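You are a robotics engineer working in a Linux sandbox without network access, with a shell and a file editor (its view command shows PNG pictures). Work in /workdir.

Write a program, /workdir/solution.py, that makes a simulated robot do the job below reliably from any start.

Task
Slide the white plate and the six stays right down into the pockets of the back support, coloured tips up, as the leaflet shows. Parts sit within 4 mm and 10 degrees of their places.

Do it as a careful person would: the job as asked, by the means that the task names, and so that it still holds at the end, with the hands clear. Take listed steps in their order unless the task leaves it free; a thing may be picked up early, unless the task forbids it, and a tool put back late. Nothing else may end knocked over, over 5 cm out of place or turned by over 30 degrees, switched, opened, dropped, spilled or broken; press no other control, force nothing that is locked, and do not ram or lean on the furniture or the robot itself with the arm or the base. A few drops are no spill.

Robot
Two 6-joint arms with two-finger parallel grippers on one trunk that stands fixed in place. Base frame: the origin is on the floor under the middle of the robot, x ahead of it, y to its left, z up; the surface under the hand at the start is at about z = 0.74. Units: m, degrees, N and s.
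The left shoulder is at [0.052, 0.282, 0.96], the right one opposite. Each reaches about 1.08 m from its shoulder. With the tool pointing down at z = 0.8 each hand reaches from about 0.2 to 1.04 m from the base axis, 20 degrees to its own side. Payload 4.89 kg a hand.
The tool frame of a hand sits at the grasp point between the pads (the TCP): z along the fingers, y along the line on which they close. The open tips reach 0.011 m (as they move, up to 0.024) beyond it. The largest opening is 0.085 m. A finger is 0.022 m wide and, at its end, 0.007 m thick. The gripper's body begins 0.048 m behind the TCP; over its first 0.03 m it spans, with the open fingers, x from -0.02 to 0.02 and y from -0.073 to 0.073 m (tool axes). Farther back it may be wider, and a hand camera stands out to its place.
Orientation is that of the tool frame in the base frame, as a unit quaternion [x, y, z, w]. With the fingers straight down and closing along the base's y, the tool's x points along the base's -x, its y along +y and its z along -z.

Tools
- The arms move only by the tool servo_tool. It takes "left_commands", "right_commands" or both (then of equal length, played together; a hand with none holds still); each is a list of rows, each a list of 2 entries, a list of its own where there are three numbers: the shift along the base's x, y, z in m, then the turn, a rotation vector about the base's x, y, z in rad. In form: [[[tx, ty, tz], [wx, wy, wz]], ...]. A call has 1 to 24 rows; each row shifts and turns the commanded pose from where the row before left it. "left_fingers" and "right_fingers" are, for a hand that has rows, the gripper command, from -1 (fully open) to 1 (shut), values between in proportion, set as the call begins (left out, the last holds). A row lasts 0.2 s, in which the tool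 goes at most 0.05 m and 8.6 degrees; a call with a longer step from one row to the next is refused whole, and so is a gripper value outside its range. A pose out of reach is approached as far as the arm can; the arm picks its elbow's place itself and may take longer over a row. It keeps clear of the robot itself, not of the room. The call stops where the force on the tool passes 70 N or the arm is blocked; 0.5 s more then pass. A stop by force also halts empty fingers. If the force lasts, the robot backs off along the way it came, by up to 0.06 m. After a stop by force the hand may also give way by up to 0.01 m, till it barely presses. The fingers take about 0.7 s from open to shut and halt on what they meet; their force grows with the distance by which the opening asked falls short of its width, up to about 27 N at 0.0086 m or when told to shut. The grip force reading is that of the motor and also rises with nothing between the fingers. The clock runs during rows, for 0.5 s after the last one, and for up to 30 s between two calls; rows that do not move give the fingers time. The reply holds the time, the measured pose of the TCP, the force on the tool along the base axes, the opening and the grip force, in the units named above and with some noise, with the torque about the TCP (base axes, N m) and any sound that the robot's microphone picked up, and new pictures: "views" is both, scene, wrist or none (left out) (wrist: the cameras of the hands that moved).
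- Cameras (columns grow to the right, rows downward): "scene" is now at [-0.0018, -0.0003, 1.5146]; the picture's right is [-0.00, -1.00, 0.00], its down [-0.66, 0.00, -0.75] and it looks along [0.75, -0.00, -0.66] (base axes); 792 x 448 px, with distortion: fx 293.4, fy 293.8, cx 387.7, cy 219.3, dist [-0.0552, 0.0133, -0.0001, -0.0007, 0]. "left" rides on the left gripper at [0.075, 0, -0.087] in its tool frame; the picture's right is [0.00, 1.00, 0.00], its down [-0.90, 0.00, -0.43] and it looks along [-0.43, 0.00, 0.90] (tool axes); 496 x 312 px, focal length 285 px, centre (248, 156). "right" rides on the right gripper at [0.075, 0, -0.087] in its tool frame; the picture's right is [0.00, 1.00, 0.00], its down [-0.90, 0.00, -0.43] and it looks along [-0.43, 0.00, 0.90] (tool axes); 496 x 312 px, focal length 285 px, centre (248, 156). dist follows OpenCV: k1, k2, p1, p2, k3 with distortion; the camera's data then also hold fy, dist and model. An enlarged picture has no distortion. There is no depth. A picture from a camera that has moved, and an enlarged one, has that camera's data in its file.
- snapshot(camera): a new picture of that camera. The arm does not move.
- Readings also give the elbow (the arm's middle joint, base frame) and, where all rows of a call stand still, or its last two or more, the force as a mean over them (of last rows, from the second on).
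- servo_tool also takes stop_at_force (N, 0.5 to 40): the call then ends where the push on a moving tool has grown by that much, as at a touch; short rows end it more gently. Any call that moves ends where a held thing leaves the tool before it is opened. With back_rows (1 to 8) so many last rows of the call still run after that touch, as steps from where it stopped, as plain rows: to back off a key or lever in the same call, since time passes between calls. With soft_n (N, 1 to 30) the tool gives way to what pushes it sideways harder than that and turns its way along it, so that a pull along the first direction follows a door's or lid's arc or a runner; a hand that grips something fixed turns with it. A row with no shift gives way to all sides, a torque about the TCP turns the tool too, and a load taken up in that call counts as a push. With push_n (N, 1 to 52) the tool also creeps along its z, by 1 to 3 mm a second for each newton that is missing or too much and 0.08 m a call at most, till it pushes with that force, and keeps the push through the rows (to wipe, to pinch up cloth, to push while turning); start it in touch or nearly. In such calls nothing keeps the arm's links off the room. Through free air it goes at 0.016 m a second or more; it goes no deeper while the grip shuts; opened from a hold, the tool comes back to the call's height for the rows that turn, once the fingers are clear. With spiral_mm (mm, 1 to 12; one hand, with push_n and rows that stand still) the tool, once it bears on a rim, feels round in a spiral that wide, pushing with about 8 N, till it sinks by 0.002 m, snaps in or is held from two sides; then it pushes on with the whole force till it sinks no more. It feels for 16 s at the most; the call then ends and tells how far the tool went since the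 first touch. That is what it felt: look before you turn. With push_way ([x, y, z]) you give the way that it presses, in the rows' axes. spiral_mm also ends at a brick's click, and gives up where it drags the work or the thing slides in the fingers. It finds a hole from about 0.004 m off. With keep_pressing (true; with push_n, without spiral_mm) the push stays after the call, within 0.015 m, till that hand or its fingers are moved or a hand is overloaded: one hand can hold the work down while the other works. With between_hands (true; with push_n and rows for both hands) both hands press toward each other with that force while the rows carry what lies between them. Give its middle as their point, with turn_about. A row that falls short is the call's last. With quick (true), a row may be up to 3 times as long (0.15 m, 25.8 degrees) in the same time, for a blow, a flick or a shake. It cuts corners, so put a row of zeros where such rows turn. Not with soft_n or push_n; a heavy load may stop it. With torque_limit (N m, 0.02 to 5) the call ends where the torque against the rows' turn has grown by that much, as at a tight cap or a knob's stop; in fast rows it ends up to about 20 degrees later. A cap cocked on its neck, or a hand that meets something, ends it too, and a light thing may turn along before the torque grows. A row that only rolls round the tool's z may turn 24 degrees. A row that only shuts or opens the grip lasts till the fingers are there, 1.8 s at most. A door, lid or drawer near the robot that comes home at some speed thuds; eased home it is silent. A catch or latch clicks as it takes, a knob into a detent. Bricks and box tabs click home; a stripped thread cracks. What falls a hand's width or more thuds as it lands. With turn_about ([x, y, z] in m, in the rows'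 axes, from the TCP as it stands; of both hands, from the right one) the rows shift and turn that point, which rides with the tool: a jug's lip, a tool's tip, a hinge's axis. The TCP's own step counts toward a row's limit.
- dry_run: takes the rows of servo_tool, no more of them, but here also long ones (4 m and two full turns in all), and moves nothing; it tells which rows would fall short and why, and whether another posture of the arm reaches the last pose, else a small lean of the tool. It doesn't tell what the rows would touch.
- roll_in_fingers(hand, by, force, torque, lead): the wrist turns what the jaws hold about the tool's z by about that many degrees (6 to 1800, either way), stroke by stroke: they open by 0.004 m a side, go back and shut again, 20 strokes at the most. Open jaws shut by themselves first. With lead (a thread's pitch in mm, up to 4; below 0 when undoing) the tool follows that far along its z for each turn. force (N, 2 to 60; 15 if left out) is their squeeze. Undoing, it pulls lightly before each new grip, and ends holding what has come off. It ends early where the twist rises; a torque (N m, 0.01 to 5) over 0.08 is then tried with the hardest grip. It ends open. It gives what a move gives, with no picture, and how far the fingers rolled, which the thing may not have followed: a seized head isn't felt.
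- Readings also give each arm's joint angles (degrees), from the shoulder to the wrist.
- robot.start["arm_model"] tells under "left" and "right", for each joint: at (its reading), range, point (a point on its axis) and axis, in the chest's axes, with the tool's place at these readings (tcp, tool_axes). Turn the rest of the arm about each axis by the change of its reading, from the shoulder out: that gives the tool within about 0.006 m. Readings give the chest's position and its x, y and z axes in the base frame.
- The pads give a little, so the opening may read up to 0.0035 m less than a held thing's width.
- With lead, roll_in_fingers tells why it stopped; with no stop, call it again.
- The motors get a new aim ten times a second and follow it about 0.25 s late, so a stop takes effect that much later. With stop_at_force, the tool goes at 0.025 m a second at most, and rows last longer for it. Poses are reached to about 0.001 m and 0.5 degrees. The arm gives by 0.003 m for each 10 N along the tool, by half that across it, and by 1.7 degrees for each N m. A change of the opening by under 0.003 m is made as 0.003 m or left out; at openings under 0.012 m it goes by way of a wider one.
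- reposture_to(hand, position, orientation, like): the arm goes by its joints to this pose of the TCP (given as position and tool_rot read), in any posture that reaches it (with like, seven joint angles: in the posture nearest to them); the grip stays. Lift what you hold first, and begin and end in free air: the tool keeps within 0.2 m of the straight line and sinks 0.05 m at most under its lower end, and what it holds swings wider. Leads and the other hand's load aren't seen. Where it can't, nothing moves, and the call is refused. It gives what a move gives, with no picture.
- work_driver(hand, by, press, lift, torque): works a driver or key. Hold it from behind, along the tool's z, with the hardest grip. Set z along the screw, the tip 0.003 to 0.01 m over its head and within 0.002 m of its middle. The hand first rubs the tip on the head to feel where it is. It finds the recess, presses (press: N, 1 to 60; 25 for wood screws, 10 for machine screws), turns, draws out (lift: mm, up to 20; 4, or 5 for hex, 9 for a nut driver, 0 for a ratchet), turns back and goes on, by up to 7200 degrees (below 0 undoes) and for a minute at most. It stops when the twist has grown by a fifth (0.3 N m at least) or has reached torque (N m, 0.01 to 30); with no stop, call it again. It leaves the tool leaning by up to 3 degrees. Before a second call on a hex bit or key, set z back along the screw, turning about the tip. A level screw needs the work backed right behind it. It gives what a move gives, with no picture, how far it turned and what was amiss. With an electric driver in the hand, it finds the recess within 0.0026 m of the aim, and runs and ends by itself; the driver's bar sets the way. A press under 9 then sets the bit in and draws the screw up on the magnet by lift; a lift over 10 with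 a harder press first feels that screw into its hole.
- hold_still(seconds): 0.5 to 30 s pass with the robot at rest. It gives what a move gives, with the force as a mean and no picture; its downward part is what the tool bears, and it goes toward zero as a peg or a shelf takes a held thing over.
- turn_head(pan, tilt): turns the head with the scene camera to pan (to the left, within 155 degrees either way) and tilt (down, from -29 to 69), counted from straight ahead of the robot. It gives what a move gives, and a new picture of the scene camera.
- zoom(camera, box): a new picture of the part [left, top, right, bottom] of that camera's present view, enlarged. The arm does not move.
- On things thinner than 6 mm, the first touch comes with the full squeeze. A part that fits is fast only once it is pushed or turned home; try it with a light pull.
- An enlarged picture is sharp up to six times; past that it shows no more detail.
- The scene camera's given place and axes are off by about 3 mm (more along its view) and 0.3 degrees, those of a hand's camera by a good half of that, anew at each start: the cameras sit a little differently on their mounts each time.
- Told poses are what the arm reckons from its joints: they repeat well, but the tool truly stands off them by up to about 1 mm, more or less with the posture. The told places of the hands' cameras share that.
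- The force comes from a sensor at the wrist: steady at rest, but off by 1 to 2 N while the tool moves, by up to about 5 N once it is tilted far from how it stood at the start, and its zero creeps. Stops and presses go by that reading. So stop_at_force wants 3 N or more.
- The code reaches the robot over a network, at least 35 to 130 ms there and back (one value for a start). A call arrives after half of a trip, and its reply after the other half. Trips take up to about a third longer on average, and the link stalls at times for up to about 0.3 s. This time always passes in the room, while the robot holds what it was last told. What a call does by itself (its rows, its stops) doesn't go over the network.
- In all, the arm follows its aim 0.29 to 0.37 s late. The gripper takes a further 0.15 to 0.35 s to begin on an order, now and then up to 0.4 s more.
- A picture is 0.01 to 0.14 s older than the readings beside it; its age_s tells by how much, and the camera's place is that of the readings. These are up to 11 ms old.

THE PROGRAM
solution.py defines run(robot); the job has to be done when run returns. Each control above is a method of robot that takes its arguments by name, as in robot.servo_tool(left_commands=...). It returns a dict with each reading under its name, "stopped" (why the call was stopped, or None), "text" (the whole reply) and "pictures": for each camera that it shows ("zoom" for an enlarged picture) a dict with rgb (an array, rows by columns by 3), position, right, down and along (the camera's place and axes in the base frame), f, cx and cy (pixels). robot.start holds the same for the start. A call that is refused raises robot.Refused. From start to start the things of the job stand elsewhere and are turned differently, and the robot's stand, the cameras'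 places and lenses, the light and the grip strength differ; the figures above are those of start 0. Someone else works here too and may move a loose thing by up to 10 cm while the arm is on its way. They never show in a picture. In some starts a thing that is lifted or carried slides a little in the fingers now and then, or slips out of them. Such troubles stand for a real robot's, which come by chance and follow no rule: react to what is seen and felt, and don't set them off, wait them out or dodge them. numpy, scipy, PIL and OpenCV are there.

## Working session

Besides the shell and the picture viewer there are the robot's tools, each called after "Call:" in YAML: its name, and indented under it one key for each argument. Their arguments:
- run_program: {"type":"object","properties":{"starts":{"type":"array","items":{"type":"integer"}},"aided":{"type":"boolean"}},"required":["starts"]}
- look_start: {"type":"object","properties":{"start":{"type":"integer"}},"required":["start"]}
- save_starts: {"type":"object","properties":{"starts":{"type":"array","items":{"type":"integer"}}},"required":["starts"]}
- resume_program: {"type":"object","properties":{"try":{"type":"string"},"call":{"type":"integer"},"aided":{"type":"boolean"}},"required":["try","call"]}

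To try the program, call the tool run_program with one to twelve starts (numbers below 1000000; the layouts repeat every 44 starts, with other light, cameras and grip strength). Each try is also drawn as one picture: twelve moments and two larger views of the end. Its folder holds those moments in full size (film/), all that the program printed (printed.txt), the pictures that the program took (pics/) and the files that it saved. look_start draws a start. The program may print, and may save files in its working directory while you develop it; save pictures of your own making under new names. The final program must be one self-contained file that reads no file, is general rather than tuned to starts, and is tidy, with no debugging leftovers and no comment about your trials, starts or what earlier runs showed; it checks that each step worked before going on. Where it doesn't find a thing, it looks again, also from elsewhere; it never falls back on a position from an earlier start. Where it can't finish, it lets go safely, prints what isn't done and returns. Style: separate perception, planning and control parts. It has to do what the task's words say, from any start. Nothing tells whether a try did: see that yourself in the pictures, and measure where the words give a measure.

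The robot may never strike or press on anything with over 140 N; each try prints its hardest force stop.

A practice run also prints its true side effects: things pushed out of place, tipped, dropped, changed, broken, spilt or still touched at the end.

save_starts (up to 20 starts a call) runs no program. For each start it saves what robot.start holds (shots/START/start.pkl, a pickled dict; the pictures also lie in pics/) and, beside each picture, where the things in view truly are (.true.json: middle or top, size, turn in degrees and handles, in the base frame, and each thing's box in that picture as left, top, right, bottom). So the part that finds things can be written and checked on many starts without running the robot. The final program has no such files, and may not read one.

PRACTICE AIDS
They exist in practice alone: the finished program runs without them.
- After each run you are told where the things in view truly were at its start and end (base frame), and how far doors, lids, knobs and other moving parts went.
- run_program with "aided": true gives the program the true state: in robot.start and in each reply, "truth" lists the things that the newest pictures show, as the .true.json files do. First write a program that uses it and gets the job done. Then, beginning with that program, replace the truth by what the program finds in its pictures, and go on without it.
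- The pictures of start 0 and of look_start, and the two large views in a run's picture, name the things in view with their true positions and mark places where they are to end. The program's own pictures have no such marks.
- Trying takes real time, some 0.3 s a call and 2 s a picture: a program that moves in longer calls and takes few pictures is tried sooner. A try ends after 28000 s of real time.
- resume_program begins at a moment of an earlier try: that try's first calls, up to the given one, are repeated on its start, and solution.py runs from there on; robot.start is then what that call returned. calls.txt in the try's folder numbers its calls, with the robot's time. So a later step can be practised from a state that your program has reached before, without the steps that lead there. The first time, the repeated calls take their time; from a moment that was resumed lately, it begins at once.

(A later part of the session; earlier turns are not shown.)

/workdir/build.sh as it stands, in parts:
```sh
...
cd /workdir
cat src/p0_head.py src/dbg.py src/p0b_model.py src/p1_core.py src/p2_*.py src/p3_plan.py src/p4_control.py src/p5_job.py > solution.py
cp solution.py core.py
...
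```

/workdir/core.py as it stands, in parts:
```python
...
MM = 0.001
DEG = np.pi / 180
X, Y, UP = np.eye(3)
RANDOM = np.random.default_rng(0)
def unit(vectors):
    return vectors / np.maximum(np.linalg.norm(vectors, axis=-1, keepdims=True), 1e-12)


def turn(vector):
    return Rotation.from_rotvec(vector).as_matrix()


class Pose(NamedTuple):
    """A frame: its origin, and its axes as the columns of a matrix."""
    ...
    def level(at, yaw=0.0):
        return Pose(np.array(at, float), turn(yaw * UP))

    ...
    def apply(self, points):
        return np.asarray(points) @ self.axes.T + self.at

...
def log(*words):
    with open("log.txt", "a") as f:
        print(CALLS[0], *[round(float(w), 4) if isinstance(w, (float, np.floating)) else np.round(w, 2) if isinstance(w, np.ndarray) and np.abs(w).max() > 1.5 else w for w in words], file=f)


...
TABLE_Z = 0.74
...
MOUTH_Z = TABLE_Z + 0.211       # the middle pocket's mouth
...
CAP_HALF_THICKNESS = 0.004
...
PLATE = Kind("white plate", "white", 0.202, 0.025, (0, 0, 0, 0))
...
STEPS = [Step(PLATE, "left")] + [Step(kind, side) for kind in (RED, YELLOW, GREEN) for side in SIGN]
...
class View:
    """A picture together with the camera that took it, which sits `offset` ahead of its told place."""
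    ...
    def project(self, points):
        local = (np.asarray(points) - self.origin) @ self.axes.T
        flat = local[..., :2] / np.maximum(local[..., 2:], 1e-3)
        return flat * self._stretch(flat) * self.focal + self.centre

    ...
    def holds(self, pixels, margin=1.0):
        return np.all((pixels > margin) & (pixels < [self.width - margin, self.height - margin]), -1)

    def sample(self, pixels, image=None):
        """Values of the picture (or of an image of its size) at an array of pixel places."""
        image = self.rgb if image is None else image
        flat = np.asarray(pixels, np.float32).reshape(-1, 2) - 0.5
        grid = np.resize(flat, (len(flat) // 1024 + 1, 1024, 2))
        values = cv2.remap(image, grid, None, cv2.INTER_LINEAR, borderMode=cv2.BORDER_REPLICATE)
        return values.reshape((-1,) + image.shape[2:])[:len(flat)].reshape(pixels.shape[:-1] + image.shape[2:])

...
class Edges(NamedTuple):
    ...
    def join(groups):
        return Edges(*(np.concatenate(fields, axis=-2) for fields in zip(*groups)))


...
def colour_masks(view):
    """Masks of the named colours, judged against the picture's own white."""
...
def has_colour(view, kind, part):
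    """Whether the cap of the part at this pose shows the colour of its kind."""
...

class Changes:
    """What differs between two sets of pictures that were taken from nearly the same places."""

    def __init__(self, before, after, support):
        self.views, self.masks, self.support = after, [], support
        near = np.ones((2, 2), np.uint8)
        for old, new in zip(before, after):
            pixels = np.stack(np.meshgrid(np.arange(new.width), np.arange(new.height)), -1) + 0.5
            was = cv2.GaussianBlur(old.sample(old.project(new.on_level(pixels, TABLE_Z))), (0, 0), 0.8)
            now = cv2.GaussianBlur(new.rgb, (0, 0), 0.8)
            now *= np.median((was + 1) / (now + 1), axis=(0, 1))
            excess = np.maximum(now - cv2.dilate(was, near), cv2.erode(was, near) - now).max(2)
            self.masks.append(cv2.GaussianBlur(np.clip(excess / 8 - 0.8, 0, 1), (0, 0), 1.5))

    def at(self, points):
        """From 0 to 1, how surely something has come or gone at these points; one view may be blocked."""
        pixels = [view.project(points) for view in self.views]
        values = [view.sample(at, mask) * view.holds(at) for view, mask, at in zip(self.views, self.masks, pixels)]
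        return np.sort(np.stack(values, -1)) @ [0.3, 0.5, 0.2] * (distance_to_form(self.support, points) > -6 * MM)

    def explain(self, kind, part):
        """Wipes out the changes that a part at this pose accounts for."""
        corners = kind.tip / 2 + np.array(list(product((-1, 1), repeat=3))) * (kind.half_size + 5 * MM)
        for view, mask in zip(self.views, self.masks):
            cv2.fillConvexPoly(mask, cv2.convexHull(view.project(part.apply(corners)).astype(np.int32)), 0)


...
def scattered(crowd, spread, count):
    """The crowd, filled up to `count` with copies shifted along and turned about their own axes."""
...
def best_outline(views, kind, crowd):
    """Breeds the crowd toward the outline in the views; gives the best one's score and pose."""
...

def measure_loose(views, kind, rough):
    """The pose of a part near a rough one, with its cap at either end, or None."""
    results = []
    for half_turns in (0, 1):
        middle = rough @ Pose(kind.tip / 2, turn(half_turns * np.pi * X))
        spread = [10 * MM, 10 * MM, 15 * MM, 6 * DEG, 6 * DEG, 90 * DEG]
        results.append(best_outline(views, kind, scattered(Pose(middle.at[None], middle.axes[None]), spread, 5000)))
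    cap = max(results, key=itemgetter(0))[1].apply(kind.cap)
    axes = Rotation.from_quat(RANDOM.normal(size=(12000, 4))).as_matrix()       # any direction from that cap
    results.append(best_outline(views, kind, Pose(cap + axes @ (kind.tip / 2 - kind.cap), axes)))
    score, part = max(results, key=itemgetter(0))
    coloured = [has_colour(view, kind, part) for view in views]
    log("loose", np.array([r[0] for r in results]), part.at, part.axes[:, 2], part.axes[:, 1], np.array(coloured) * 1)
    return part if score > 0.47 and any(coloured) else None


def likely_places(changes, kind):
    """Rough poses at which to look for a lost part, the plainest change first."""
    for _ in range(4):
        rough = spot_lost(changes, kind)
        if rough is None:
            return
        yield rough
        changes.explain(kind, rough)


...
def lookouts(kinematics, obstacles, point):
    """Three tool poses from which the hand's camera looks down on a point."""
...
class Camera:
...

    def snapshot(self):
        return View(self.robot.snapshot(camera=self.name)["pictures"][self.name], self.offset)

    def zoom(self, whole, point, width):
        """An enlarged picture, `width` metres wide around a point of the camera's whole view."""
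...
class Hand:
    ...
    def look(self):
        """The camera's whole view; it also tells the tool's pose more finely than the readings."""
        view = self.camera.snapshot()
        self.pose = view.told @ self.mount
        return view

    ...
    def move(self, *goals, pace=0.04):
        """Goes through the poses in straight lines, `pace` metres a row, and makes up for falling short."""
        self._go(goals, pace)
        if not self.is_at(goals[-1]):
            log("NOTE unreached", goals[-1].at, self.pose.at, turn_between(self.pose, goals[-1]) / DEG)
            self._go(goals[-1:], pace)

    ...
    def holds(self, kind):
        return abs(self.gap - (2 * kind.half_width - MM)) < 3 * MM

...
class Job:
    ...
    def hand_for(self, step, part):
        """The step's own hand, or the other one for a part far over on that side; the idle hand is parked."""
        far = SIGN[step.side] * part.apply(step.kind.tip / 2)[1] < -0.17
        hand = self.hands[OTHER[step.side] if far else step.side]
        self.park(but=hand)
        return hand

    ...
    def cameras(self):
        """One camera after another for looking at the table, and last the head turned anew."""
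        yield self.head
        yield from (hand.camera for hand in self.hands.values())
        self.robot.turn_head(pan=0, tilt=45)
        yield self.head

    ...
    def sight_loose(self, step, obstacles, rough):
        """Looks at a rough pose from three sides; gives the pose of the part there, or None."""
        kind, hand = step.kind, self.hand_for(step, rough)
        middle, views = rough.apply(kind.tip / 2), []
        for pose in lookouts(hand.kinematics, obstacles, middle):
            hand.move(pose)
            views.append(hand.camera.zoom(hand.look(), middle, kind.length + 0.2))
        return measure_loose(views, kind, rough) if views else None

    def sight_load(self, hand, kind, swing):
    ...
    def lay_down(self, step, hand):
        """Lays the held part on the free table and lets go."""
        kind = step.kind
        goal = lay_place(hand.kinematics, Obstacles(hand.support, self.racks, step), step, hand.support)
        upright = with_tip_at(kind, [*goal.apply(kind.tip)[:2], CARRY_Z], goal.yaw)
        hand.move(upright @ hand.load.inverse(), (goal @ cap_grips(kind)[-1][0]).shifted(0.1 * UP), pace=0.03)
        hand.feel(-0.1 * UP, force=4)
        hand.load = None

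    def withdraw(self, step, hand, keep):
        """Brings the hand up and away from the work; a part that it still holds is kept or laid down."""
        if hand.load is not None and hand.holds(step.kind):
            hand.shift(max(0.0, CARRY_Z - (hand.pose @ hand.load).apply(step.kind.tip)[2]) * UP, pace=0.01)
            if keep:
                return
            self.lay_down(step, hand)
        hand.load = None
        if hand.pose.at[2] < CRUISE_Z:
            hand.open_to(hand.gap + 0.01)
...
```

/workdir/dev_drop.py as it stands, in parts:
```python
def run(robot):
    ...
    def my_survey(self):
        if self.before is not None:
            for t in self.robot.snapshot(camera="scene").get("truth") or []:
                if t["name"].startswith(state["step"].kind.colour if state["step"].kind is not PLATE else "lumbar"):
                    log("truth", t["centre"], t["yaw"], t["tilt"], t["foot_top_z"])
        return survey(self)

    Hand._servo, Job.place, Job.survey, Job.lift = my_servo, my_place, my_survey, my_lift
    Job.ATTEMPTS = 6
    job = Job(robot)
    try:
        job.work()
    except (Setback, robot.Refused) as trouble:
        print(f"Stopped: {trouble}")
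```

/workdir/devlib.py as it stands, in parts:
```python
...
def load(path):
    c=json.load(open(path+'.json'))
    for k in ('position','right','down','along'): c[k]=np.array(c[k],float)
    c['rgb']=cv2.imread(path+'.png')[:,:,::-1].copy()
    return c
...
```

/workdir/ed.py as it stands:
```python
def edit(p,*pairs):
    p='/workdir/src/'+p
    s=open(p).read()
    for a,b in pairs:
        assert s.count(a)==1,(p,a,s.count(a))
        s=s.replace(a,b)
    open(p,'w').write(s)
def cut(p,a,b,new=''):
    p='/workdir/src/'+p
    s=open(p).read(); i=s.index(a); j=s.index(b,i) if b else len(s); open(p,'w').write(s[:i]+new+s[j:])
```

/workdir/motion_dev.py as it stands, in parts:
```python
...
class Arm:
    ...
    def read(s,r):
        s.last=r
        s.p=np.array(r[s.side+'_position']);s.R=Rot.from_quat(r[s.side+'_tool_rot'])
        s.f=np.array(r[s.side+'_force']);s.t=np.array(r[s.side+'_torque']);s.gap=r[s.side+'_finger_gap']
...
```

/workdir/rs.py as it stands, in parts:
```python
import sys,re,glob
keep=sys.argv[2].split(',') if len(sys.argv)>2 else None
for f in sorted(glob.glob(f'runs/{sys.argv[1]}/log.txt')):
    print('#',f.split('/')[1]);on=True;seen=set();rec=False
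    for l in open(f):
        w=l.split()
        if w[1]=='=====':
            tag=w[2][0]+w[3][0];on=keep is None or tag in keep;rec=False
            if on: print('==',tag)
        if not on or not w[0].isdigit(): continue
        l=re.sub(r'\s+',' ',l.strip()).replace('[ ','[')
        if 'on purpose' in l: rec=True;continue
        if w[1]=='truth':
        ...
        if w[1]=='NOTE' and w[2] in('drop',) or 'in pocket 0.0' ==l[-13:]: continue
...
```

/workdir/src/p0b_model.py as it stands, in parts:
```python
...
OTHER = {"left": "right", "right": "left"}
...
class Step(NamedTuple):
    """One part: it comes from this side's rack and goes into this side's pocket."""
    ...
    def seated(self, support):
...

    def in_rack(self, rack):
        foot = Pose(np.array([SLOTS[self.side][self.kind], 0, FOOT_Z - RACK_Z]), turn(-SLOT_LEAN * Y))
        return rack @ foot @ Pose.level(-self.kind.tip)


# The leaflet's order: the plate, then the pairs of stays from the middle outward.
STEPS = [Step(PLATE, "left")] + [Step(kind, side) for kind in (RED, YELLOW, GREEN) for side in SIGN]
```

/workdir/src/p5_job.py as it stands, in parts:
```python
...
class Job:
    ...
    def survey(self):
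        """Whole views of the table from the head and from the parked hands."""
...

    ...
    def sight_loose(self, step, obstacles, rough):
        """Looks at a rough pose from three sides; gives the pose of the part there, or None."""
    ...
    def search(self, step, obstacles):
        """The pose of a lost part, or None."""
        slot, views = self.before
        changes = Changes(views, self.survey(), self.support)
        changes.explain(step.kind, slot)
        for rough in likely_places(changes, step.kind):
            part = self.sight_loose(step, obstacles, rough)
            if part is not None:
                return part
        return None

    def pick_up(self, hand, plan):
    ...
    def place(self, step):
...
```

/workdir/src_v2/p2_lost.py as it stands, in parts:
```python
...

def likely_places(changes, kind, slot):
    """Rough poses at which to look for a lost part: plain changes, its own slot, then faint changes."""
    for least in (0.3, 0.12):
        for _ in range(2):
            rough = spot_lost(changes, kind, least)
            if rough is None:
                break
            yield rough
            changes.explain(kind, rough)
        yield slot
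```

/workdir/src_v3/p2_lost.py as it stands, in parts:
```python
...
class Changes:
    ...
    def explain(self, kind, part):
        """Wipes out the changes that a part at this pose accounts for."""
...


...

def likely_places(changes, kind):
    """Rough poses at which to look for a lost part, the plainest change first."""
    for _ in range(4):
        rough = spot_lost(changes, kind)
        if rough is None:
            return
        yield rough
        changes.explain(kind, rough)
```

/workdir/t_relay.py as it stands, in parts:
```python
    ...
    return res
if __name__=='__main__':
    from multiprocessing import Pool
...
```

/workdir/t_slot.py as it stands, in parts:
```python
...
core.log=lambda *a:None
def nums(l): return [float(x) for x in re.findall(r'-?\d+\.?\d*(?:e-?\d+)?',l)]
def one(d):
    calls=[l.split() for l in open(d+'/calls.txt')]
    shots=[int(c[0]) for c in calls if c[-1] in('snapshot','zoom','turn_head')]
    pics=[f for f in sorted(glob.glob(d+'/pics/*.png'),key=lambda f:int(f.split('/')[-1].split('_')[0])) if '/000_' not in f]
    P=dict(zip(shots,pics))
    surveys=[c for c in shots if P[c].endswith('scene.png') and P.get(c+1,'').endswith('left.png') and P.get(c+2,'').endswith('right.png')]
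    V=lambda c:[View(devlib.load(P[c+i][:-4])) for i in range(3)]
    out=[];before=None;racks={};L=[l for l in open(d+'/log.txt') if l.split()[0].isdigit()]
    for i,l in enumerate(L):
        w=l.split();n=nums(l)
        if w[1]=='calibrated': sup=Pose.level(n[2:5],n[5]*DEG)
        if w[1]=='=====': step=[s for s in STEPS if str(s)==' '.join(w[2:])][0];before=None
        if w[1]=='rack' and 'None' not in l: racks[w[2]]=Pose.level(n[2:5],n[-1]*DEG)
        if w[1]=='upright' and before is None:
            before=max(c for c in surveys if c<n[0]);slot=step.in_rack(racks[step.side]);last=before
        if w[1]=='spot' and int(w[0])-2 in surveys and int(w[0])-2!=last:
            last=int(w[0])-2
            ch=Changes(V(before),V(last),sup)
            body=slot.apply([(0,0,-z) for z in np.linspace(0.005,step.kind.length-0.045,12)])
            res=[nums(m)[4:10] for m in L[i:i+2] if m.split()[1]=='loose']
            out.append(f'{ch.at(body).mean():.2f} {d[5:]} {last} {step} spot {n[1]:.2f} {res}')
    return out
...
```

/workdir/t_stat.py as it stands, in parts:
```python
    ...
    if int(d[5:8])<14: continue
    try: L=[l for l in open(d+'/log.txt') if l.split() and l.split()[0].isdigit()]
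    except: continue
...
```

View /workdir/v/a.png

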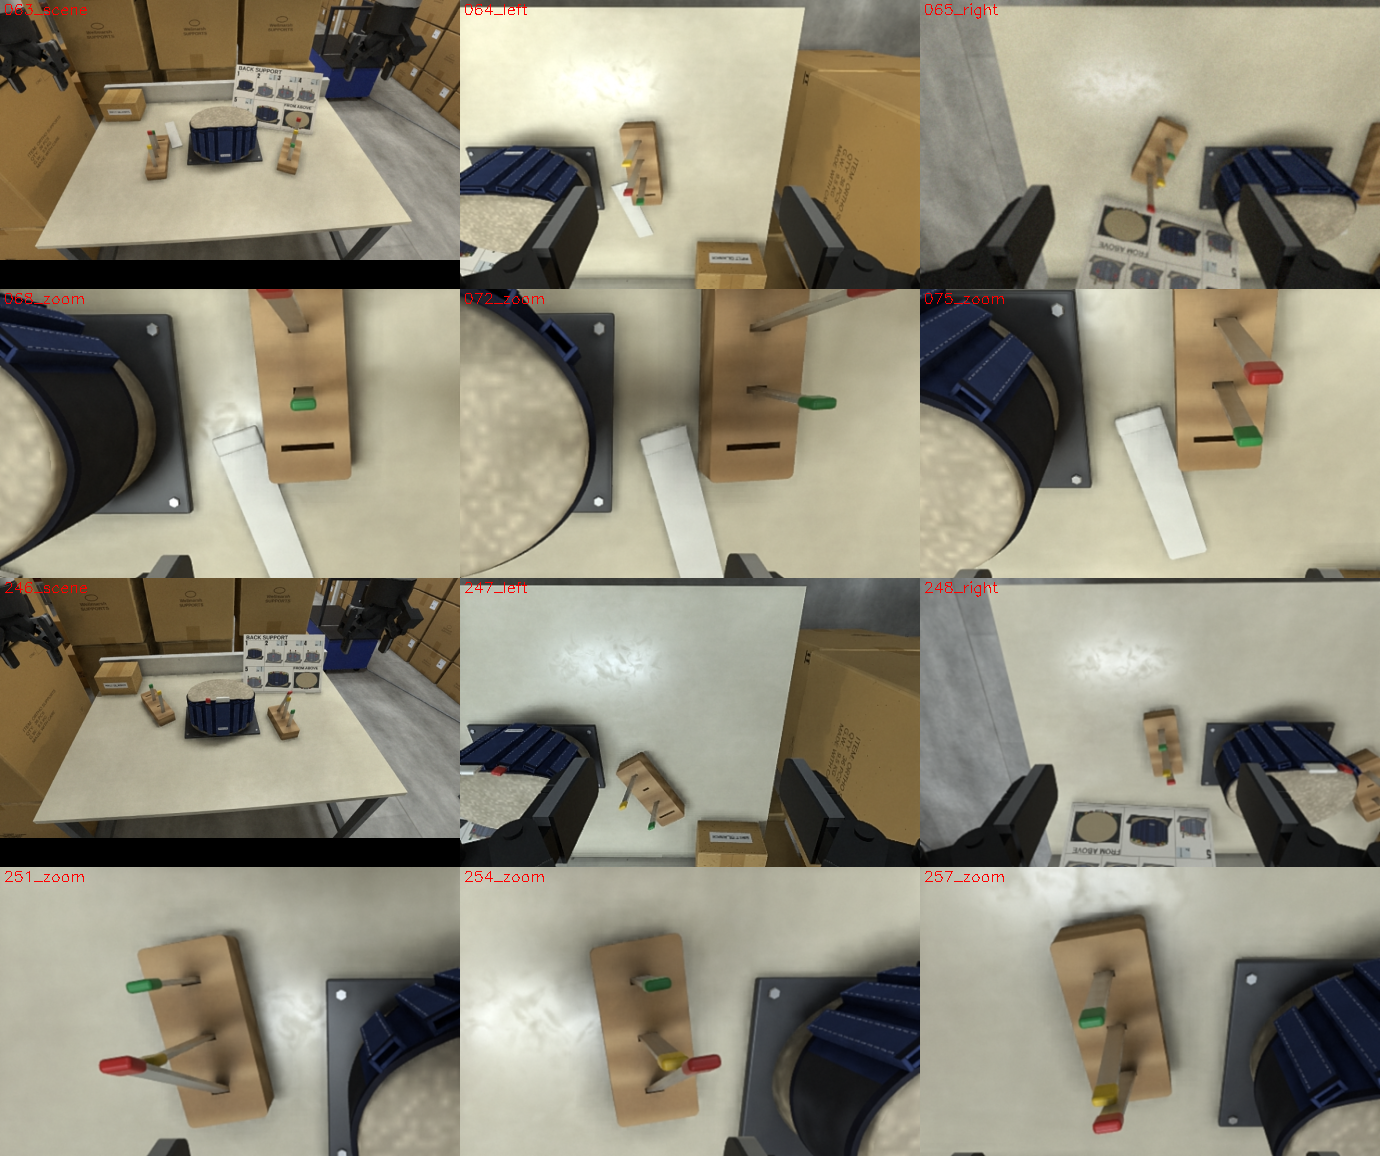

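```bash
cd /workdir && cp core.py core_old.py && python - <<'E'
from ed import *
cut('p2_lost.py','def measure_loose(views','def likely_places','''def spot_cap(views, kind, near):
    """The point around `near` that shows a stay's colour in the most views."""
    points = np.mgrid[-0.16:0.16:0.004, -0.16:0.16:0.004, TABLE_Z:MOUTH_Z + 0.06:0.004].reshape(3, -1).T + near * [1, 1, 0]
    votes = 0.0
    for view in views:
        pixels, mask = view.project(points), cv2.GaussianBlur(colour_masks(view)[kind.colour], (0, 0), 4)
        votes += view.sample(pixels, mask) * view.holds(pixels)
    return points[np.argmax(votes - np.linalg.norm(points - near, axis=1))]


def measure_loose(views, kind, rough):
    """How well a part shows near a rough pose, from 0 to 1, and its pose there.

    It is tried either end up, flat on the table, and in any direction from its cap."""
    middle, count = rough @ Pose.level(kind.tip / 2), 12000
    spread = [10 * MM, 10 * MM, 15 * MM, 6 * DEG, 6 * DEG, 90 * DEG]
    crowds = [scattered(Pose(middle.at[None], axes[None]), spread, 5000)
              for axes in (middle.axes, middle.axes @ turn(np.pi * X))]
    flat = np.array([*middle.at[:2], TABLE_Z + CAP_HALF_THICKNESS]) + RANDOM.normal(size=(count, 3)) * [0.06, 0.06, 0]
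    crowds.append(Pose(flat, turn(RANDOM.uniform(-np.pi, np.pi, (count, 1)) * UP) @ turn(90 * DEG * Y)))
    results = [best_outline(views, kind, crowd) for crowd in crowds]
    caps = [max(results, key=itemgetter(0))[1].apply(kind.cap)]
    for cap in caps if kind is PLATE else [*caps, spot_cap(views, kind, middle.at)]:
        axes = Rotation.from_quat(RANDOM.normal(size=(count, 4))).as_matrix()
        results.append(best_outline(views, kind, Pose(cap + axes @ (kind.tip / 2 - kind.cap), axes)))
    coloured = [(score, part) for score, part in results if any(has_colour(view, kind, part) for view in views)]
    score, part = max(coloured, key=itemgetter(0), default=(0.0, rough))
    log("loose", np.array([r[0] for r in results]), part.at, part.axes[:, 2], part.axes[:, 1], score)
    return score, part


''')
edit('p5_job.py',
('''        kind, hand = step.kind, self.hand_for(step, rough)
        middle, views = rough.apply(kind.tip / 2), []
        for pose in lookouts(hand.kinematics, obstacles, middle):
            hand.move(pose)
            views.append(hand.camera.zoom(hand.look(), middle, kind.length + 0.2))
        return measure_loose(views, kind, rough) if views else None
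''','''        kind = step.kind
        for _ in range(3):
            hand, middle, views = self.hand_for(step, rough), rough.apply(kind.tip / 2), []
            for pose in lookouts(hand.kinematics, obstacles, middle):
                hand.move(pose)
                views.append(hand.camera.zoom(hand.look(), middle, kind.length + 0.2))
            if not views:
                break
            score, rough = measure_loose(views, kind, rough)
            centred = np.linalg.norm(rough.apply(kind.tip / 2) - middle) < 0.04
            if score > SURE_OUTLINE and centred:
                return rough
            if score < FAINT_OUTLINE or centred:
                break
        return None
'''))
edit('p2_lost.py',('''class Changes:''','''SURE_OUTLINE, FAINT_OUTLINE = 0.47, 0.33      # scores at which a part is believed, and worth a second look


class Changes:'''))
E
./build.sh; cat > t_loose2.py <<'E'
import os;os.environ['OMP_NUM_THREADS']='1';os.environ['OPENBLAS_NUM_THREADS']='1'
from core import *
import core,glob,re,devlib,sys,time,pickle
cv2.setNumThreads(1)
LOG=[]
core.log=lambda *a:LOG.append(a)
def nums(l): return [float(x) for x in re.findall(r'-?\d+\.?\d*(?:e-?\d+)?',l)]
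def cases(d):
    calls=[l.split() for l in open(d+'/calls.txt')]
    shots=[int(c[0]) for c in calls if c[-1] in('snapshot','zoom','turn_head')]
    pics=[f for f in sorted(glob.glob(d+'/pics/*.png'),key=lambda f:int(f.split('/')[-1].split('_')[0])) if '/000_' not in f]
    P=dict(zip(shots,pics));out=[];spot=None;truth=[];last=-1
    for l in open(d+'/log.txt'):
        w=l.split();n=nums(l)
        if not w[0].isdigit(): continue
        if w[1]=='=====': step=[s for s in STEPS if str(s)==' '.join(w[2:])][0]
        if w[1]=='truth':
            if n[0]!=last: truth=[];last=n[0]
            truth.append(n[1:4])
        if w[1]=='spot': spot=n
        if w[1]=='loose' and spot:
            Z=[P[c] for c in shots if c<=n[0] and 'zoom' in P[c]][-3:]
            out.append((d[5:],int(n[0]),STEPS.index(step),spot,Z,list(truth),n));spot=None
    return out
def one(c):
    d,call,si,spot,Z,truth,old=c;kind=STEPS[si].kind
    z=unit(np.array(spot[5:8]));y=unit(np.cross(z,UP+1e-3*X));rough=Pose(np.array(spot[2:5]),np.stack([np.cross(y,z),y,z],1))@Pose.level(-kind.tip/2)
    t=time.time();score,part=measure_loose([View(devlib.load(f[:-4])) for f in Z],kind,rough);t=time.time()-t
    mid=part.apply(kind.tip/2)
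    err=min([np.linalg.norm(mid-np.array(t_)) for t_ in truth],default=-0.001)
    o=max(old[1:4])*(sum(old[-3:])>0)
    return (o,score,err,np.linalg.norm(mid-spot[2:5]),t,f'{d} {call} {STEPS[si]}',LOG[-1][1],part.at,part.axes[:,2])
if __name__=='__main__':
    from multiprocessing import Pool
    C=[c for d in sorted(glob.glob('runs/02[6-9]*')+glob.glob('runs/030*')) for c in cases(d)]
    print(len(C),os.cpu_count());R=Pool(os.cpu_count()).map(one,C,1);pickle.dump(R,open('v/loose.pkl','wb'))
E
nproc; time python t_loose2.py
```

```text
2
237 2
real	8m45.971s
user	16m37.455s
sys	0m35.848s
```

```bash
cd /workdir && python - <<'E'
import pickle,numpy as np
np.set_printoptions(precision=2,suppress=True,linewidth=200)
R=pickle.load(open('v/loose.pkl','rb'))
print('time',np.mean([r[4] for r in R]))
print('old ok',sum(r[0]>.47 for r in R),'new ok',sum(r[1]>.47 for r in R))
print('-- changed or doubtful')
for o,s,e,m,t,name,res,at,z in R:
    if (o>.47)!=(s>.47) or (s>.47 and e>0.02) : print(f'{o:.2f} {s:.2f} err {e*1000:.0f} moved {m*1000:.0f}',name,res,at,z)
print('-- faint')
for o,s,e,m,t,name,res,at,z in R:
    if o<.47 and .33<s<.47: print(f'{o:.2f} {s:.2f} err {e*1000:.0f} moved {m*1000:.0f}',name,at,z)
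print('moved>40 among sure',sum(r[1]>.47 and r[3]>0.04 for r in R))
E
```

```text
time 4.425378736061386
old ok 119 new ok 156
-- changed or doubtful
0.43 0.50 err 18 moved 74 026_start18 80 white plate [0.38 0.33 0.44 0.5 ] [1.22 0.21 0.75] [ 0.85 -0.52 -0.1 ]
0.41 0.49 err 8 moved 64 026_start18 161 white plate [0.33 0.35 0.43 0.49] [1.03 0.33 0.77] [-0.85  0.52  0.1 ]
0.00 0.55 err 4 moved 97 026_start7 671 right yellow stay [0.28 0.23 0.37 0.36 0.55] [ 0.69 -0.2   0.91] [-0.04 -0.01  1.  ]
0.00 0.58 err 4 moved 117 026_start7 680 right yellow stay [0.25 0.25 0.37 0.37 0.58] [ 0.69 -0.2   0.91] [-0.04 -0.01  1.  ]
0.42 0.58 err 3 moved 31 028_start7 57 white plate [0.44 0.49 0.29 0.58] [0.64 0.54 0.77] [ 0.11 -0.99  0.02]
0.44 0.61 err 6 moved 42 029_start11 56 white plate [0.27 0.15 0.42 0.61] [0.83 0.23 0.8 ] [-0.95  0.18  0.27]
0.32 0.50 err 14 moved 39 029_start11 120 white plate [0.18 0.3  0.41 0.5 ] [0.82 0.23 0.79] [-0.96  0.19  0.22]
0.34 0.50 err 13 moved 93 029_start11 129 white plate [0.26 0.28 0.37 0.5 ] [0.83 0.24 0.79] [-0.96  0.21  0.2 ]
0.41 0.54 err 6 moved 117 029_start11 400 left red stay [0.31 0.27 0.4  0.54 0.54] [0.53 0.31 0.75] [-0.98 -0.   -0.19]
0.41 0.48 err 16 moved 147 029_start11 409 left red stay [0.31 0.27 0.48 0.39 0.48] [0.53 0.31 0.75] [-1.   -0.01 -0.08]
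0.34 0.61 err 2 moved 74 029_start13 249 right red stay [0.26 0.23 0.27 0.28 0.61] [ 0.73 -0.15  0.96] [-0.37 -0.05  0.93]
0.00 0.56 err 4 moved 170 029_start13 578 left green stay [0.24 0.18 0.56 0.56 0.56] [0.56 0.37 0.75] [ 0.98  0.2  -0.  ]
0.00 0.51 err 2 moved 240 029_start13 587 left green stay [0.19 0.18 0.5  0.51 0.35] [0.56 0.37 0.75] [0.98 0.2  0.  ]
0.47 0.47 err 114 moved 93 029_start17 617 left green stay [0.35 0.4  0.28 0.47 0.47] [0.7  0.28 0.86] [ 0.07  0.35 -0.93]
0.00 0.51 err 3 moved 91 029_start17 653 left green stay [0.28 0.28 0.29 0.32 0.51] [ 0.73 -0.18  0.88] [-0.08  0.02  1.  ]
0.47 0.47 err 114 moved 92 029_start17 662 left green stay [0.34 0.4  0.28 0.46 0.47] [0.7  0.28 0.86] [ 0.07  0.34 -0.94]
0.35 0.54 err 3 moved 122 030_start2 63 white plate [0.22 0.23 0.54 0.54] [0.78 0.16 0.75] [-0.95 -0.31  0.01]
0.25 0.59 err 3 moved 53 030_start2 72 white plate [0.25 0.22 0.59 0.59] [0.78 0.16 0.75] [-0.95 -0.31  0.01]
0.23 0.54 err 3 moved 121 030_start2 125 white plate [0.22 0.21 0.54 0.54] [0.78 0.17 0.75] [-0.95 -0.31  0.01]
0.24 0.63 err 3 moved 52 030_start2 134 white plate [0.25 0.27 0.62 0.63] [0.78 0.16 0.75] [-0.95 -0.31  0.02]
0.23 0.54 err 3 moved 124 030_start2 187 white plate [0.22 0.22 0.54 0.54] [0.78 0.16 0.75] [-0.95 -0.31  0.  ]
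0.33 0.53 err 4 moved 51 030_start2 196 white plate [0.23 0.25 0.53 0.53] [0.98 0.23 0.74] [ 0.95  0.31 -0.01]
0.22 0.53 err 2 moved 124 030_start2 258 white plate [0.21 0.23 0.53 0.53] [0.79 0.17 0.74] [-0.95 -0.31  0.01]
0.24 0.58 err 3 moved 53 030_start2 267 white plate [0.24 0.24 0.58 0.57] [0.78 0.16 0.75] [-0.95 -0.31  0.02]
0.27 0.56 err 2 moved 54 030_start2 338 white plate [0.22 0.24 0.56 0.56] [0.78 0.16 0.74] [-0.95 -0.31 -0.  ]
0.00 0.60 err 2 moved 93 030_start2 420 left red stay [0.28 0.24 0.28 0.28 0.6 ] [0.68 0.25 0.94] [-0.06  0.05  1.  ]
0.33 0.60 err 3 moved 91 030_start2 496 left red stay [0.23 0.27 0.29 0.29 0.6 ] [0.68 0.25 0.94] [-0.06  0.05  1.  ]
0.34 0.49 err 29 moved 63 030_start5 227 right red stay [0.25 0.27 0.28 0.27 0.49] [ 0.7  -0.32  0.95] [-0.22 -0.31  0.92]
0.33 0.58 err 2 moved 73 030_start5 290 right red stay [0.28 0.26 0.25 0.28 0.58] [ 0.7  -0.32  0.95] [-0.39 -0.02  0.92]
0.00 0.52 err 2 moved 99 030_start5 299 right red stay [0.23 0.25 0.24 0.28 0.52] [ 0.7  -0.32  0.95] [-0.4  -0.02  0.92]
0.33 0.49 err 24 moved 82 030_start5 362 right red stay [0.23 0.23 0.25 0.28 0.49] [ 0.7  -0.32  0.95] [-0.33 -0.29  0.9 ]
0.00 0.56 err 2 moved 94 030_start5 371 right red stay [0.27 0.23 0.32 0.33 0.56] [ 0.7  -0.32  0.95] [-0.39 -0.03  0.92]
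0.33 0.59 err 2 moved 71 030_start5 434 right red stay [0.21 0.27 0.25 0.27 0.59] [ 0.7  -0.32  0.95] [-0.39 -0.02  0.92]
0.35 0.51 err 24 moved 81 030_start5 479 right red stay [0.27 0.25 0.26 0.34 0.51] [ 0.7  -0.32  0.95] [-0.33 -0.29  0.9 ]
0.00 0.58 err 2 moved 77 030_start5 497 right red stay [0.23 0.2  0.27 0.26 0.58] [ 0.7  -0.32  0.95] [-0.39 -0.03  0.92]
0.34 0.57 err 3 moved 54 030_start5 506 right red stay [0.32 0.32 0.33 0.32 0.57] [ 0.7  -0.32  0.95] [-0.4  -0.02  0.92]
0.00 0.66 err 1 moved 94 030_start5 699 right yellow stay [0.34 0.3  0.66 0.66 0.66] [ 0.54 -0.31  0.74] [-0.9  -0.43  0.  ]
-- faint
0.00 0.40 err 303 moved 54 026_start18 541 left green stay [ 1.04 -0.3   0.75] [ 0.39  0.92 -0.02]
0.00 0.38 err 265 moved 76 026_start18 561 left green stay [ 1.03 -0.3   0.75] [ 0.39  0.08 -0.92]
0.30 0.34 err 1176 moved 118 026_start7 187 white plate [ 0.97 -0.23  0.86] [-0.01  1.    0.01]
0.31 0.39 err 72 moved 54 027_start10 272 left yellow stay [0.84 0.26 0.91] [-0.27  0.81  0.52]
0.35 0.45 err 30 moved 38 027_start7 379 left yellow stay [0.59 0.38 0.91] [-0.06 -0.37  0.93]
0.00 0.37 err 42 moved 89 027_start7 408 left yellow stay [0.58 0.39 0.91] [-0.29  0.47  0.83]
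0.35 0.43 err 5 moved 106 029_start11 65 white plate [0.84 0.23 0.79] [-0.96  0.21  0.2 ]
0.25 0.45 err 3 moved 188 029_start11 74 white plate [1.03 0.19 0.74] [ 0.94 -0.18 -0.28]
0.00 0.44 err 5 moved 120 029_start11 138 white plate [0.84 0.23 0.79] [-0.96  0.18  0.22]
0.31 0.34 err 19 moved 154 029_start11 147 white plate [0.86 0.25 0.76] [-0.92  0.38  0.03]
0.00 0.37 err 194 moved 122 029_start13 258 right red stay [ 0.96 -0.3   0.82] [ 0.46 -0.38 -0.8 ]
0.00 0.45 err 38 moved 99 029_start17 680 left green stay [ 0.73 -0.17  0.88] [-0.48  0.39  0.79]
0.24 0.42 err 22 moved 69 030_start2 214 white plate [1.   0.23 0.74] [0.95 0.31 0.  ]
0.28 0.41 err 4 moved 130 030_start2 276 white plate [0.78 0.17 0.75] [-0.95 -0.31  0.  ]
0.41 0.42 err 3 moved 83 030_start2 285 white plate [0.97 0.23 0.74] [ 0.95  0.31 -0.01]
0.42 0.41 err 35 moved 93 030_start2 329 white plate [0.94 0.22 0.75] [ 0.95  0.31 -0.  ]
0.44 0.34 err 97 moved 119 030_start2 356 white plate [0.88 0.2  0.75] [ 0.95  0.31 -0.01]
0.00 0.42 err 222 moved 141 030_start2 570 left red stay [ 0.95 -0.27  0.84] [ 0.63 -0.48 -0.61]
0.00 0.39 err 22 moved 95 030_start5 236 right red stay [ 0.7  -0.32  0.95] [-0.22  0.22  0.95]
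moved>40 among sure 48
```

```bash
cd /workdir && python - <<'E'
from ed import *
edit('p5_job.py',
('''        for rough in likely_places(changes, step.kind):
            part = self.sight_loose(step, obstacles, rough)
            if part is not None:
                return part
        return None
''','''        for rough in likely_places(changes, step.kind):
            part = self.sight_loose(step, obstacles, rough)
            if part is not None and not step.is_twin(part, self.support, self.racks):
                return part
        return None
'''))
edit('p0b_model.py',
('''        return rack @ foot @ Pose.level(-self.kind.tip)
''','''        return rack @ foot @ Pose.level(-self.kind.tip)

    def is_twin(self, part, support, racks):
        """Whether a part at this pose is really the other side's stay, at its seat or in its rack."""
        twin = Step(self.kind, OTHER[self.side])
        places = [twin.seated(support)] if twin in self.earlier else []
        places += [twin.in_rack(racks[twin.side])] if twin in self.later and twin.side in racks else []
        return any(np.linalg.norm(part.apply(self.kind.cap) - place.apply(self.kind.cap)) < 0.02 for place in places)
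'''))
E
sed -i 's/Job.ATTEMPTS = 6/Job.ATTEMPTS = 7/' dev_drop.py; ./mkdrop.sh 1 1 14
```

```text
(no output)
```

Call:
run_program:
  starts: [5,2,12,19]
  aided: true

```text
start 5: the program ran to its end; ended at 953 s after 691 calls; force stops 0; side effects: none; picture: runs/031_start5/film.png
truly, at the start (base frame, m): lumbar plate middle [0.931, 0.292, 0.849], turned -58.0 degrees; red tipped stay middle [0.842, 0.238, 0.842], turned -58.0 degrees; red tipped stay middle [0.769, -0.317, 0.842], turned -81.0 degrees; yellow tipped stay middle [0.798, 0.211, 0.829], turned -58.0 degrees; yellow tipped stay middle [0.718, -0.326, 0.829], turned -81.0 degrees; green tipped stay middle [0.667, -0.334, 0.815], turned -81.0 degrees; green tipped stay middle [0.887, 0.266, 0.815], turned -58.0 degrees; short stay holder middle [0.72, -0.325, 0.762], turned -81.0 degrees
truly, at the end (base frame, m): lumbar plate middle [0.659, -0.05, 0.871], turned -90.0 degrees; red tipped stay middle [0.667, 0.003, 0.868], turned -105.0 degrees; red tipped stay middle [0.667, -0.104, 0.868], turned -79.0 degrees; yellow tipped stay middle [0.682, 0.039, 0.865], turned -115.0 degrees; yellow tipped stay middle [0.682, -0.139, 0.865], turned 118.0 degrees; green tipped stay middle [0.706, -0.173, 0.862], turned -47.0 degrees; green tipped stay middle [0.706, 0.073, 0.863], turned -135.0 degrees
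The white plate: the left arm stopped: dropped on purpose
The left red stay: the left arm stopped: dropped on purpose
The right red stay: the right arm stopped: dropped on purpose
The right red stay: it binds in its pocket
The left yellow stay: the left arm stopped: dropped on purpose
The right yellow stay: the right arm stopped: dropped on purpose
The left green stay: the left arm stopped: dropped on purpose
The right green stay: the right arm stopped: dropped on purpose

start 2: the program ran to its end; ended at 1407 s after 920 calls; force stops 0; side effects: none; picture: runs/031_start2/film.png
truly, at the start (base frame, m): lumbar plate middle [0.789, 0.244, 0.849], turned -87.0 degrees; red tipped stay middle [0.685, 0.239, 0.842], turned -87.0 degrees; red tipped stay middle [0.726, -0.357, 0.842], turned -114.0 degrees; yellow tipped stay middle [0.633, 0.236, 0.829], turned -87.0 degrees; yellow tipped stay middle [0.679, -0.335, 0.829], turned -114.0 degrees; green tipped stay middle [0.632, -0.314, 0.815], turned -114.0 degrees; green tipped stay middle [0.738, 0.242, 0.815], turned -87.0 degrees; short stay holder middle [0.681, -0.336, 0.762], turned -114.0 degrees; long stay holder middle [0.714, 0.24, 0.762], turned -87.0 degrees
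truly, at the end (base frame, m): lumbar plate middle [0.66, -0.05, 0.871], turned -90.0 degrees; red tipped stay middle [0.667, 0.004, 0.868], turned 75.0 degrees; red tipped stay middle [0.667, -0.104, 0.868], turned -76.0 degrees; yellow tipped stay middle [0.682, 0.04, 0.865], turned 60.0 degrees; yellow tipped stay middle [0.682, -0.14, 0.865], turned -62.0 degrees; green tipped stay middle [0.707, -0.173, 0.863], turned -44.0 degrees; green tipped stay middle [0.706, 0.072, 0.862], turned -136.0 degrees
The white plate: the left arm stopped: dropped on purpose
The left red stay: the left arm stopped: dropped on purpose
The right red stay: the right arm stopped: dropped on purpose
The right red stay: it is not where it was seen
The right red stay: it is not where it was seen
The right red stay: it is not where it was seen
The left yellow stay: the left arm stopped: dropped on purpose
The right yellow stay: the right arm stopped: dropped on purpose
The left green stay: the left arm stopped: dropped on purpose
The right green stay: the right arm stopped: dropped on purpose

start 12: the program ran to its end; ended at 1004 s after 735 calls; force stops 0; side effects: none; picture: runs/031_start12/film.png
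truly, at the start (base frame, m): lumbar plate middle [0.804, 0.371, 0.849], turned -97.0 degrees; red tipped stay middle [0.701, 0.385, 0.842], turned -97.0 degrees; red tipped stay middle [0.841, -0.197, 0.842], turned -121.0 degrees; yellow tipped stay middle [0.65, 0.391, 0.829], turned -97.0 degrees; yellow tipped stay middle [0.797, -0.171, 0.829], turned -121.0 degrees; green tipped stay middle [0.752, -0.144, 0.815], turned -121.0 degrees; green tipped stay middle [0.753, 0.378, 0.815], turned -97.0 degrees; short stay holder middle [0.799, -0.172, 0.762], turned -121.0 degrees
truly, at the end (base frame, m): lumbar plate middle [0.659, 0.1, 0.871], turned 90.0 degrees; red tipped stay middle [0.667, 0.153, 0.868], turned -105.0 degrees; red tipped stay middle [0.667, 0.046, 0.868], turned -75.0 degrees; yellow tipped stay middle [0.682, 0.19, 0.865], turned -118.0 degrees; yellow tipped stay middle [0.682, 0.01, 0.865], turned -61.0 degrees; green tipped stay middle [0.706, -0.023, 0.863], turned -44.0 degrees; green tipped stay middle [0.707, 0.222, 0.862], turned -135.0 degrees
The white plate: the left arm stopped: dropped on purpose
The white plate: the left arm stopped: stopped in row 5 (left hand): the held thing left the tool; the commanded pose is now the measured one
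The left red stay: the left arm stopped: dropped on purpose
The right red stay: the right arm stopped: dropped on purpose
The left yellow stay: the left arm stopped: dropped on purpose
The right yellow stay: the right arm stopped: dropped on purpose
The left green stay: the left arm stopped: dropped on purpose
The right green stay: the right arm stopped: dropped on purpose

start 19: the program ran to its end; ended at 1230 s after 785 calls; force stops 0; side effects: none; picture: runs/031_start19/film.png
truly, at the start (base frame, m): lumbar plate middle [0.873, 0.362, 0.849], turned -79.0 degrees; red tipped stay middle [0.772, 0.343, 0.842], turned -79.0 degrees; red tipped stay middle [0.705, -0.23, 0.842], turned -128.0 degrees; yellow tipped stay middle [0.721, 0.333, 0.829], turned -79.0 degrees; yellow tipped stay middle [0.665, -0.199, 0.829], turned -128.0 degrees; green tipped stay middle [0.624, -0.167, 0.815], turned -128.0 degrees; green tipped stay middle [0.823, 0.352, 0.815], turned -79.0 degrees
truly, at the end (base frame, m): lumbar plate middle [0.66, 0.05, 0.871], turned -90.0 degrees; red tipped stay middle [0.666, 0.102, 0.868], turned 75.0 degrees; red tipped stay middle [0.667, -0.003, 0.868], turned -75.0 degrees; yellow tipped stay middle [0.682, 0.14, 0.865], turned 62.0 degrees; yellow tipped stay middle [0.682, -0.04, 0.865], turned -63.0 degrees; green tipped stay middle [0.706, -0.073, 0.863], turned 136.0 degrees; green tipped stay middle [0.706, 0.172, 0.862], turned -136.0 degrees
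The white plate: the left arm stopped: dropped on purpose
The left red stay: the left arm stopped: dropped on purpose
The right red stay: the right arm stopped: dropped on purpose
The left yellow stay: the left arm stopped: dropped on purpose
The left yellow stay: the fingers did not get there
The right yellow stay: the right arm stopped: dropped on purpose
The left green stay: the left arm stopped: dropped on purpose
The right green stay: the right arm stopped: dropped on purpose
```

```bash
cd /workdir && python rs.py 031_start2 rr | cut -c1-125 | head -40; awk '/=====/{on=($0 ~ /right red/)} on' runs/031_start5/log.txt | grep -E "NOTE|tip|down|press|FAILED|grip|held|RIM" | cut -c1-150
```

```text
# 031_start2
== rr
294 spot 0.2036 [0.519 0.066 0.828] [-0.293 0.212 -0.932] 27
303 loose [0.139 0.122 0.272 0.28 0.211] [0.491 0.086 0.741] [-0.293 0.212 -0.932] [0.909 -0.242 -0.341] 0.0
303 spot 0.1088 [0.623 -0.283 0.811] [0.643 -0.27 -0.716] 22
314 FAILED it is not where it was seen
339 spot 0.2694 [0.568 0.122 0.814] [0.265 0.644 -0.718] 134
348 loose [0.174 0.184 0.237 0.252 0.232] [0.593 0.182 0.747] [0.265 0.644 -0.718] [0.855 0.188 0.484] 0.0
348 spot 0.2 [0.488 -0.054 0.761] [-0.6 0.785 0.157] 56
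357 loose [0.077 0.078 0.153 0.167 0.119] [0.432 0.019 0.776] [-0.6 0.785 0.157] [-0.48 -0.196 -0.855] 0.0
357 spot 0.2002 [0.452 -0.081 0.756] [0.748 -0.646 -0.154] 56
366 loose [0.123 0.096 0.334 0.333 0.134] [0.523 -0.142 0.742] [0.748 -0.646 -0.154] [-0.657 -0.754 -0.029] 0.0
366 spot 0.2009 [0.481 0.054 0.798] [0.712 -0.39 0.584] 56
375 loose [0.09 0.117 0.159 0.171 0.12 ] [0.548 0.017 0.852] [0.712 -0.39 0.584] [-0.647 -0.688 0.328] 0.0
386 FAILED it is not where it was seen
411 spot 0.2005 [0.391 0.058 0.825] [0.349 0.254 0.902] 52357
420 loose [0.168 0.114 0.32 0.32 0.21 ] [0.424 0.081 0.91 ] [0.349 0.254 0.902] [0.04 -0.966 0.257] 0.0
420 spot 0.2053 [0.551 0.07 0.83 ] [0.105 0.287 -0.952] 49163
429 loose [0.171 0.158 0.232 0.241 0.24 ] [0.561 0.097 0.74 ] [0.105 0.287 -0.952] [-0.325 -0.895 -0.305] 0.0
429 spot 0.2004 [0.427 -0.024 0.811] [-0.271 -0.627 -0.731] 44915
438 loose [0.087 0.159 0.345 0.297 0.142] [0.402 -0.083 0.742] [-0.271 -0.627 -0.731] [-0.945 0.03 0.325] 0.0
438 spot 0.2002 [0.482 0.093 0.756] [0.187 0.978 0.094] 42922
447 loose [0.079 0.085 0.182 0.193 0.128] [0.499 0.185 0.765] [0.187 0.978 0.094] [0.314 0.032 -0.949] 0.0
458 FAILED it is not where it was seen
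483 spot 0.2374 [0.566 0.122 0.812] [0.264 0.642 -0.72 ] 100
492 loose [0.164 0.196 0.2 0.202 0.242] [0.591 0.182 0.745] [0.264 0.642 -0.72 ] [0.872 0.161 0.463] 0.0
492 spot 0.2001 [0.548 0.008 0.824] [0.032 -0.487 -0.873] 33
501 loose [0.189 0.175 0.261 0.265 0.214] [0.551 -0.038 0.742] [0.032 -0.487 -0.873] [0.446 -0.775 0.448] 0.0
501 spot 0.1399 [0.618 -0.285 0.809] [0.635 -0.271 -0.723] 29
510 loose [0.24 0.226 0.268 0.28 0.376] [0.665 -0.333 0.949] [-0.279 -0.074 0.957] [0.228 0.964 0.14 ] 0.3758
519 loose [0.417 0.284 0.328 0.532 0.53 ] [0.664 -0.329 0.95 ] [-0.359 0.176 0.917] [0.423 0.906 -0.009] 0.5315
519 NOTE take [0.664 -0.329 0.95 ] [-2.76 -0. -0.39] 0.044 2.0 False
531 gap 17.9 [-0.8 1. -0.9]
537 SLID [0. -2.66 1.97] [-0.437 1.24 -0.596]
204 grip error [-0.576  0.064  0.383]
208 NOTE drop [ 0.758 -0.319  1.178]
208 FAILED the right arm stopped: dropped on purpose
214 press False -6.2 [ 0.  -0.3  0. ]
248 NOTE take [ 0.701 -0.318  0.95 ] [-2.76 -0.   -0.39] 0.044 2.0 False
259 grip error [ 3.14  0.48 -2.86]
266 held [-0.003 -0.126  0.115] [ 0.038 -0.048  0.315] 0.3076 [1.  0.5 1. ]
270 held [-0.003  0.029 -0.068] [-0.051 -0.264  0.035] 0.2925 [1.  0.5 1. ]
270 tip [-1.   -0.01 15.17] [-0.169 -0.023  0.231]
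274 held [-0.001  0.221  0.047] [-0.035 -0.235 -0.004] 0.1948 [1.  0.5 1. ]
274 tip [-0.19 -0.36  4.39] [-0.185  0.007  0.202]
278 held [-0.001 -0.784  0.008] [ 0.256 -0.209  0.129] 0.1865 [1.  0.5 1. ]
278 tip [-0.21 -0.35 -5.85] [0.058 0.034 0.329]
278 RIM [-2.68 -0.34  0.  ]
282 held [-0.001  0.769 -0.033] [-0.262 -0.254 -0.047] 0.1919 [1.  0.5 1. ]
282 tip [-0.16 -0.31  2.57] [-0.208  0.062  0.27 ]
286 held [-0.003 -0.09   0.037] [ 0.024 -0.245 -0.057] 0.2355 [1.  0.5 1. ]
286 tip [1.06 0.3  6.61] [-0.191  0.066  0.221]
290 held [-0.001 -0.596  0.003] [ 0.207 -0.227  0.168] 0.2168 [1.  0.5 1. ]
290 tip [-0.18 -0.16 -5.91] [0.028 0.056 0.382]
290 RIM [-2.67 -0.14  0.  ]
294 held [-0.002 -0.013 -0.001] [ 0.    -0.242 -0.047] 0.2206 [1.  0.5 1. ]
294 tip [-0.22 -0.05  2.95] [0.01  0.084 0.337]
298 held [-0.003  0.147  0.008] [-0.053 -0.259 -0.045] 0.2551 [1.  0.5 1. ]
298 tip [1.09 0.59 5.75] [-0.032  0.086  0.281]
303 down [ 0.5 -0.3  0.2] 0.1081
305 FAILED it binds in its pocket
312 press True -1.0454 [-0.1  0.   0.6]
```

```bash
cd /workdir && python - <<'E'
from ed import *
edit('p2_lost.py',
('''def likely_places(changes, kind):
    """Rough poses at which to look for a lost part, the plainest change first."""
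    for _ in range(4):
''','''def likely_places(changes, kind, slot):
    """Rough poses at which to look for a lost part: where it was taken from, then the plainest changes."""
    yield slot
    changes.explain(kind, slot)
    for _ in range(4):
'''))
edit('p5_job.py',
('''        changes = Changes(views, self.survey(), self.support)
        changes.explain(step.kind, slot)
        for rough in likely_places(changes, step.kind):
''','''        for rough in likely_places(Changes(views, self.survey(), self.support), step.kind, slot):
'''))
E
cat > final.py <<'E'
import re,glob
parts=['p0_head','p0b_model','p1_core','p2_find','p2_lost','p3_plan','p4_control','p5_job']
s=''.join(open(f'src/{p}.py').read() for p in parts)
out=[]
for l in s.split('\n'):
    t=l.strip()
    if t.startswith('log(') or re.match(r'if .*: log\(',t) or t.startswith(('slide = (guess','rel = step.mouth','robot = Counted')): continue
    out.append(l)
open('solution.py','w').write('\n'.join(out).rstrip('\n')+'\n')
E
./build.sh; python final.py; python -m pyflakes solution.py 2>&1 | head; python -m pycodestyle --max-line-length=125 solution.py 2>&1| head; grep -n "log\b\|Counted" solution.py; awk 'length>120{print FILENAME": "FNR": "length}' solution.py; wc -l solution.py
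```

```text
python3.13: No module named pyflakes
python3.13: No module named pycodestyle
solution.py: 703: 123
solution.py: 718: 123
solution.py: 832: 124
solution.py: 833: 123
solution.py: 1057: 122
solution.py: 1096: 121
solution.py: 1164: 124
solution.py: 1172: 125
1630 solution.py
```

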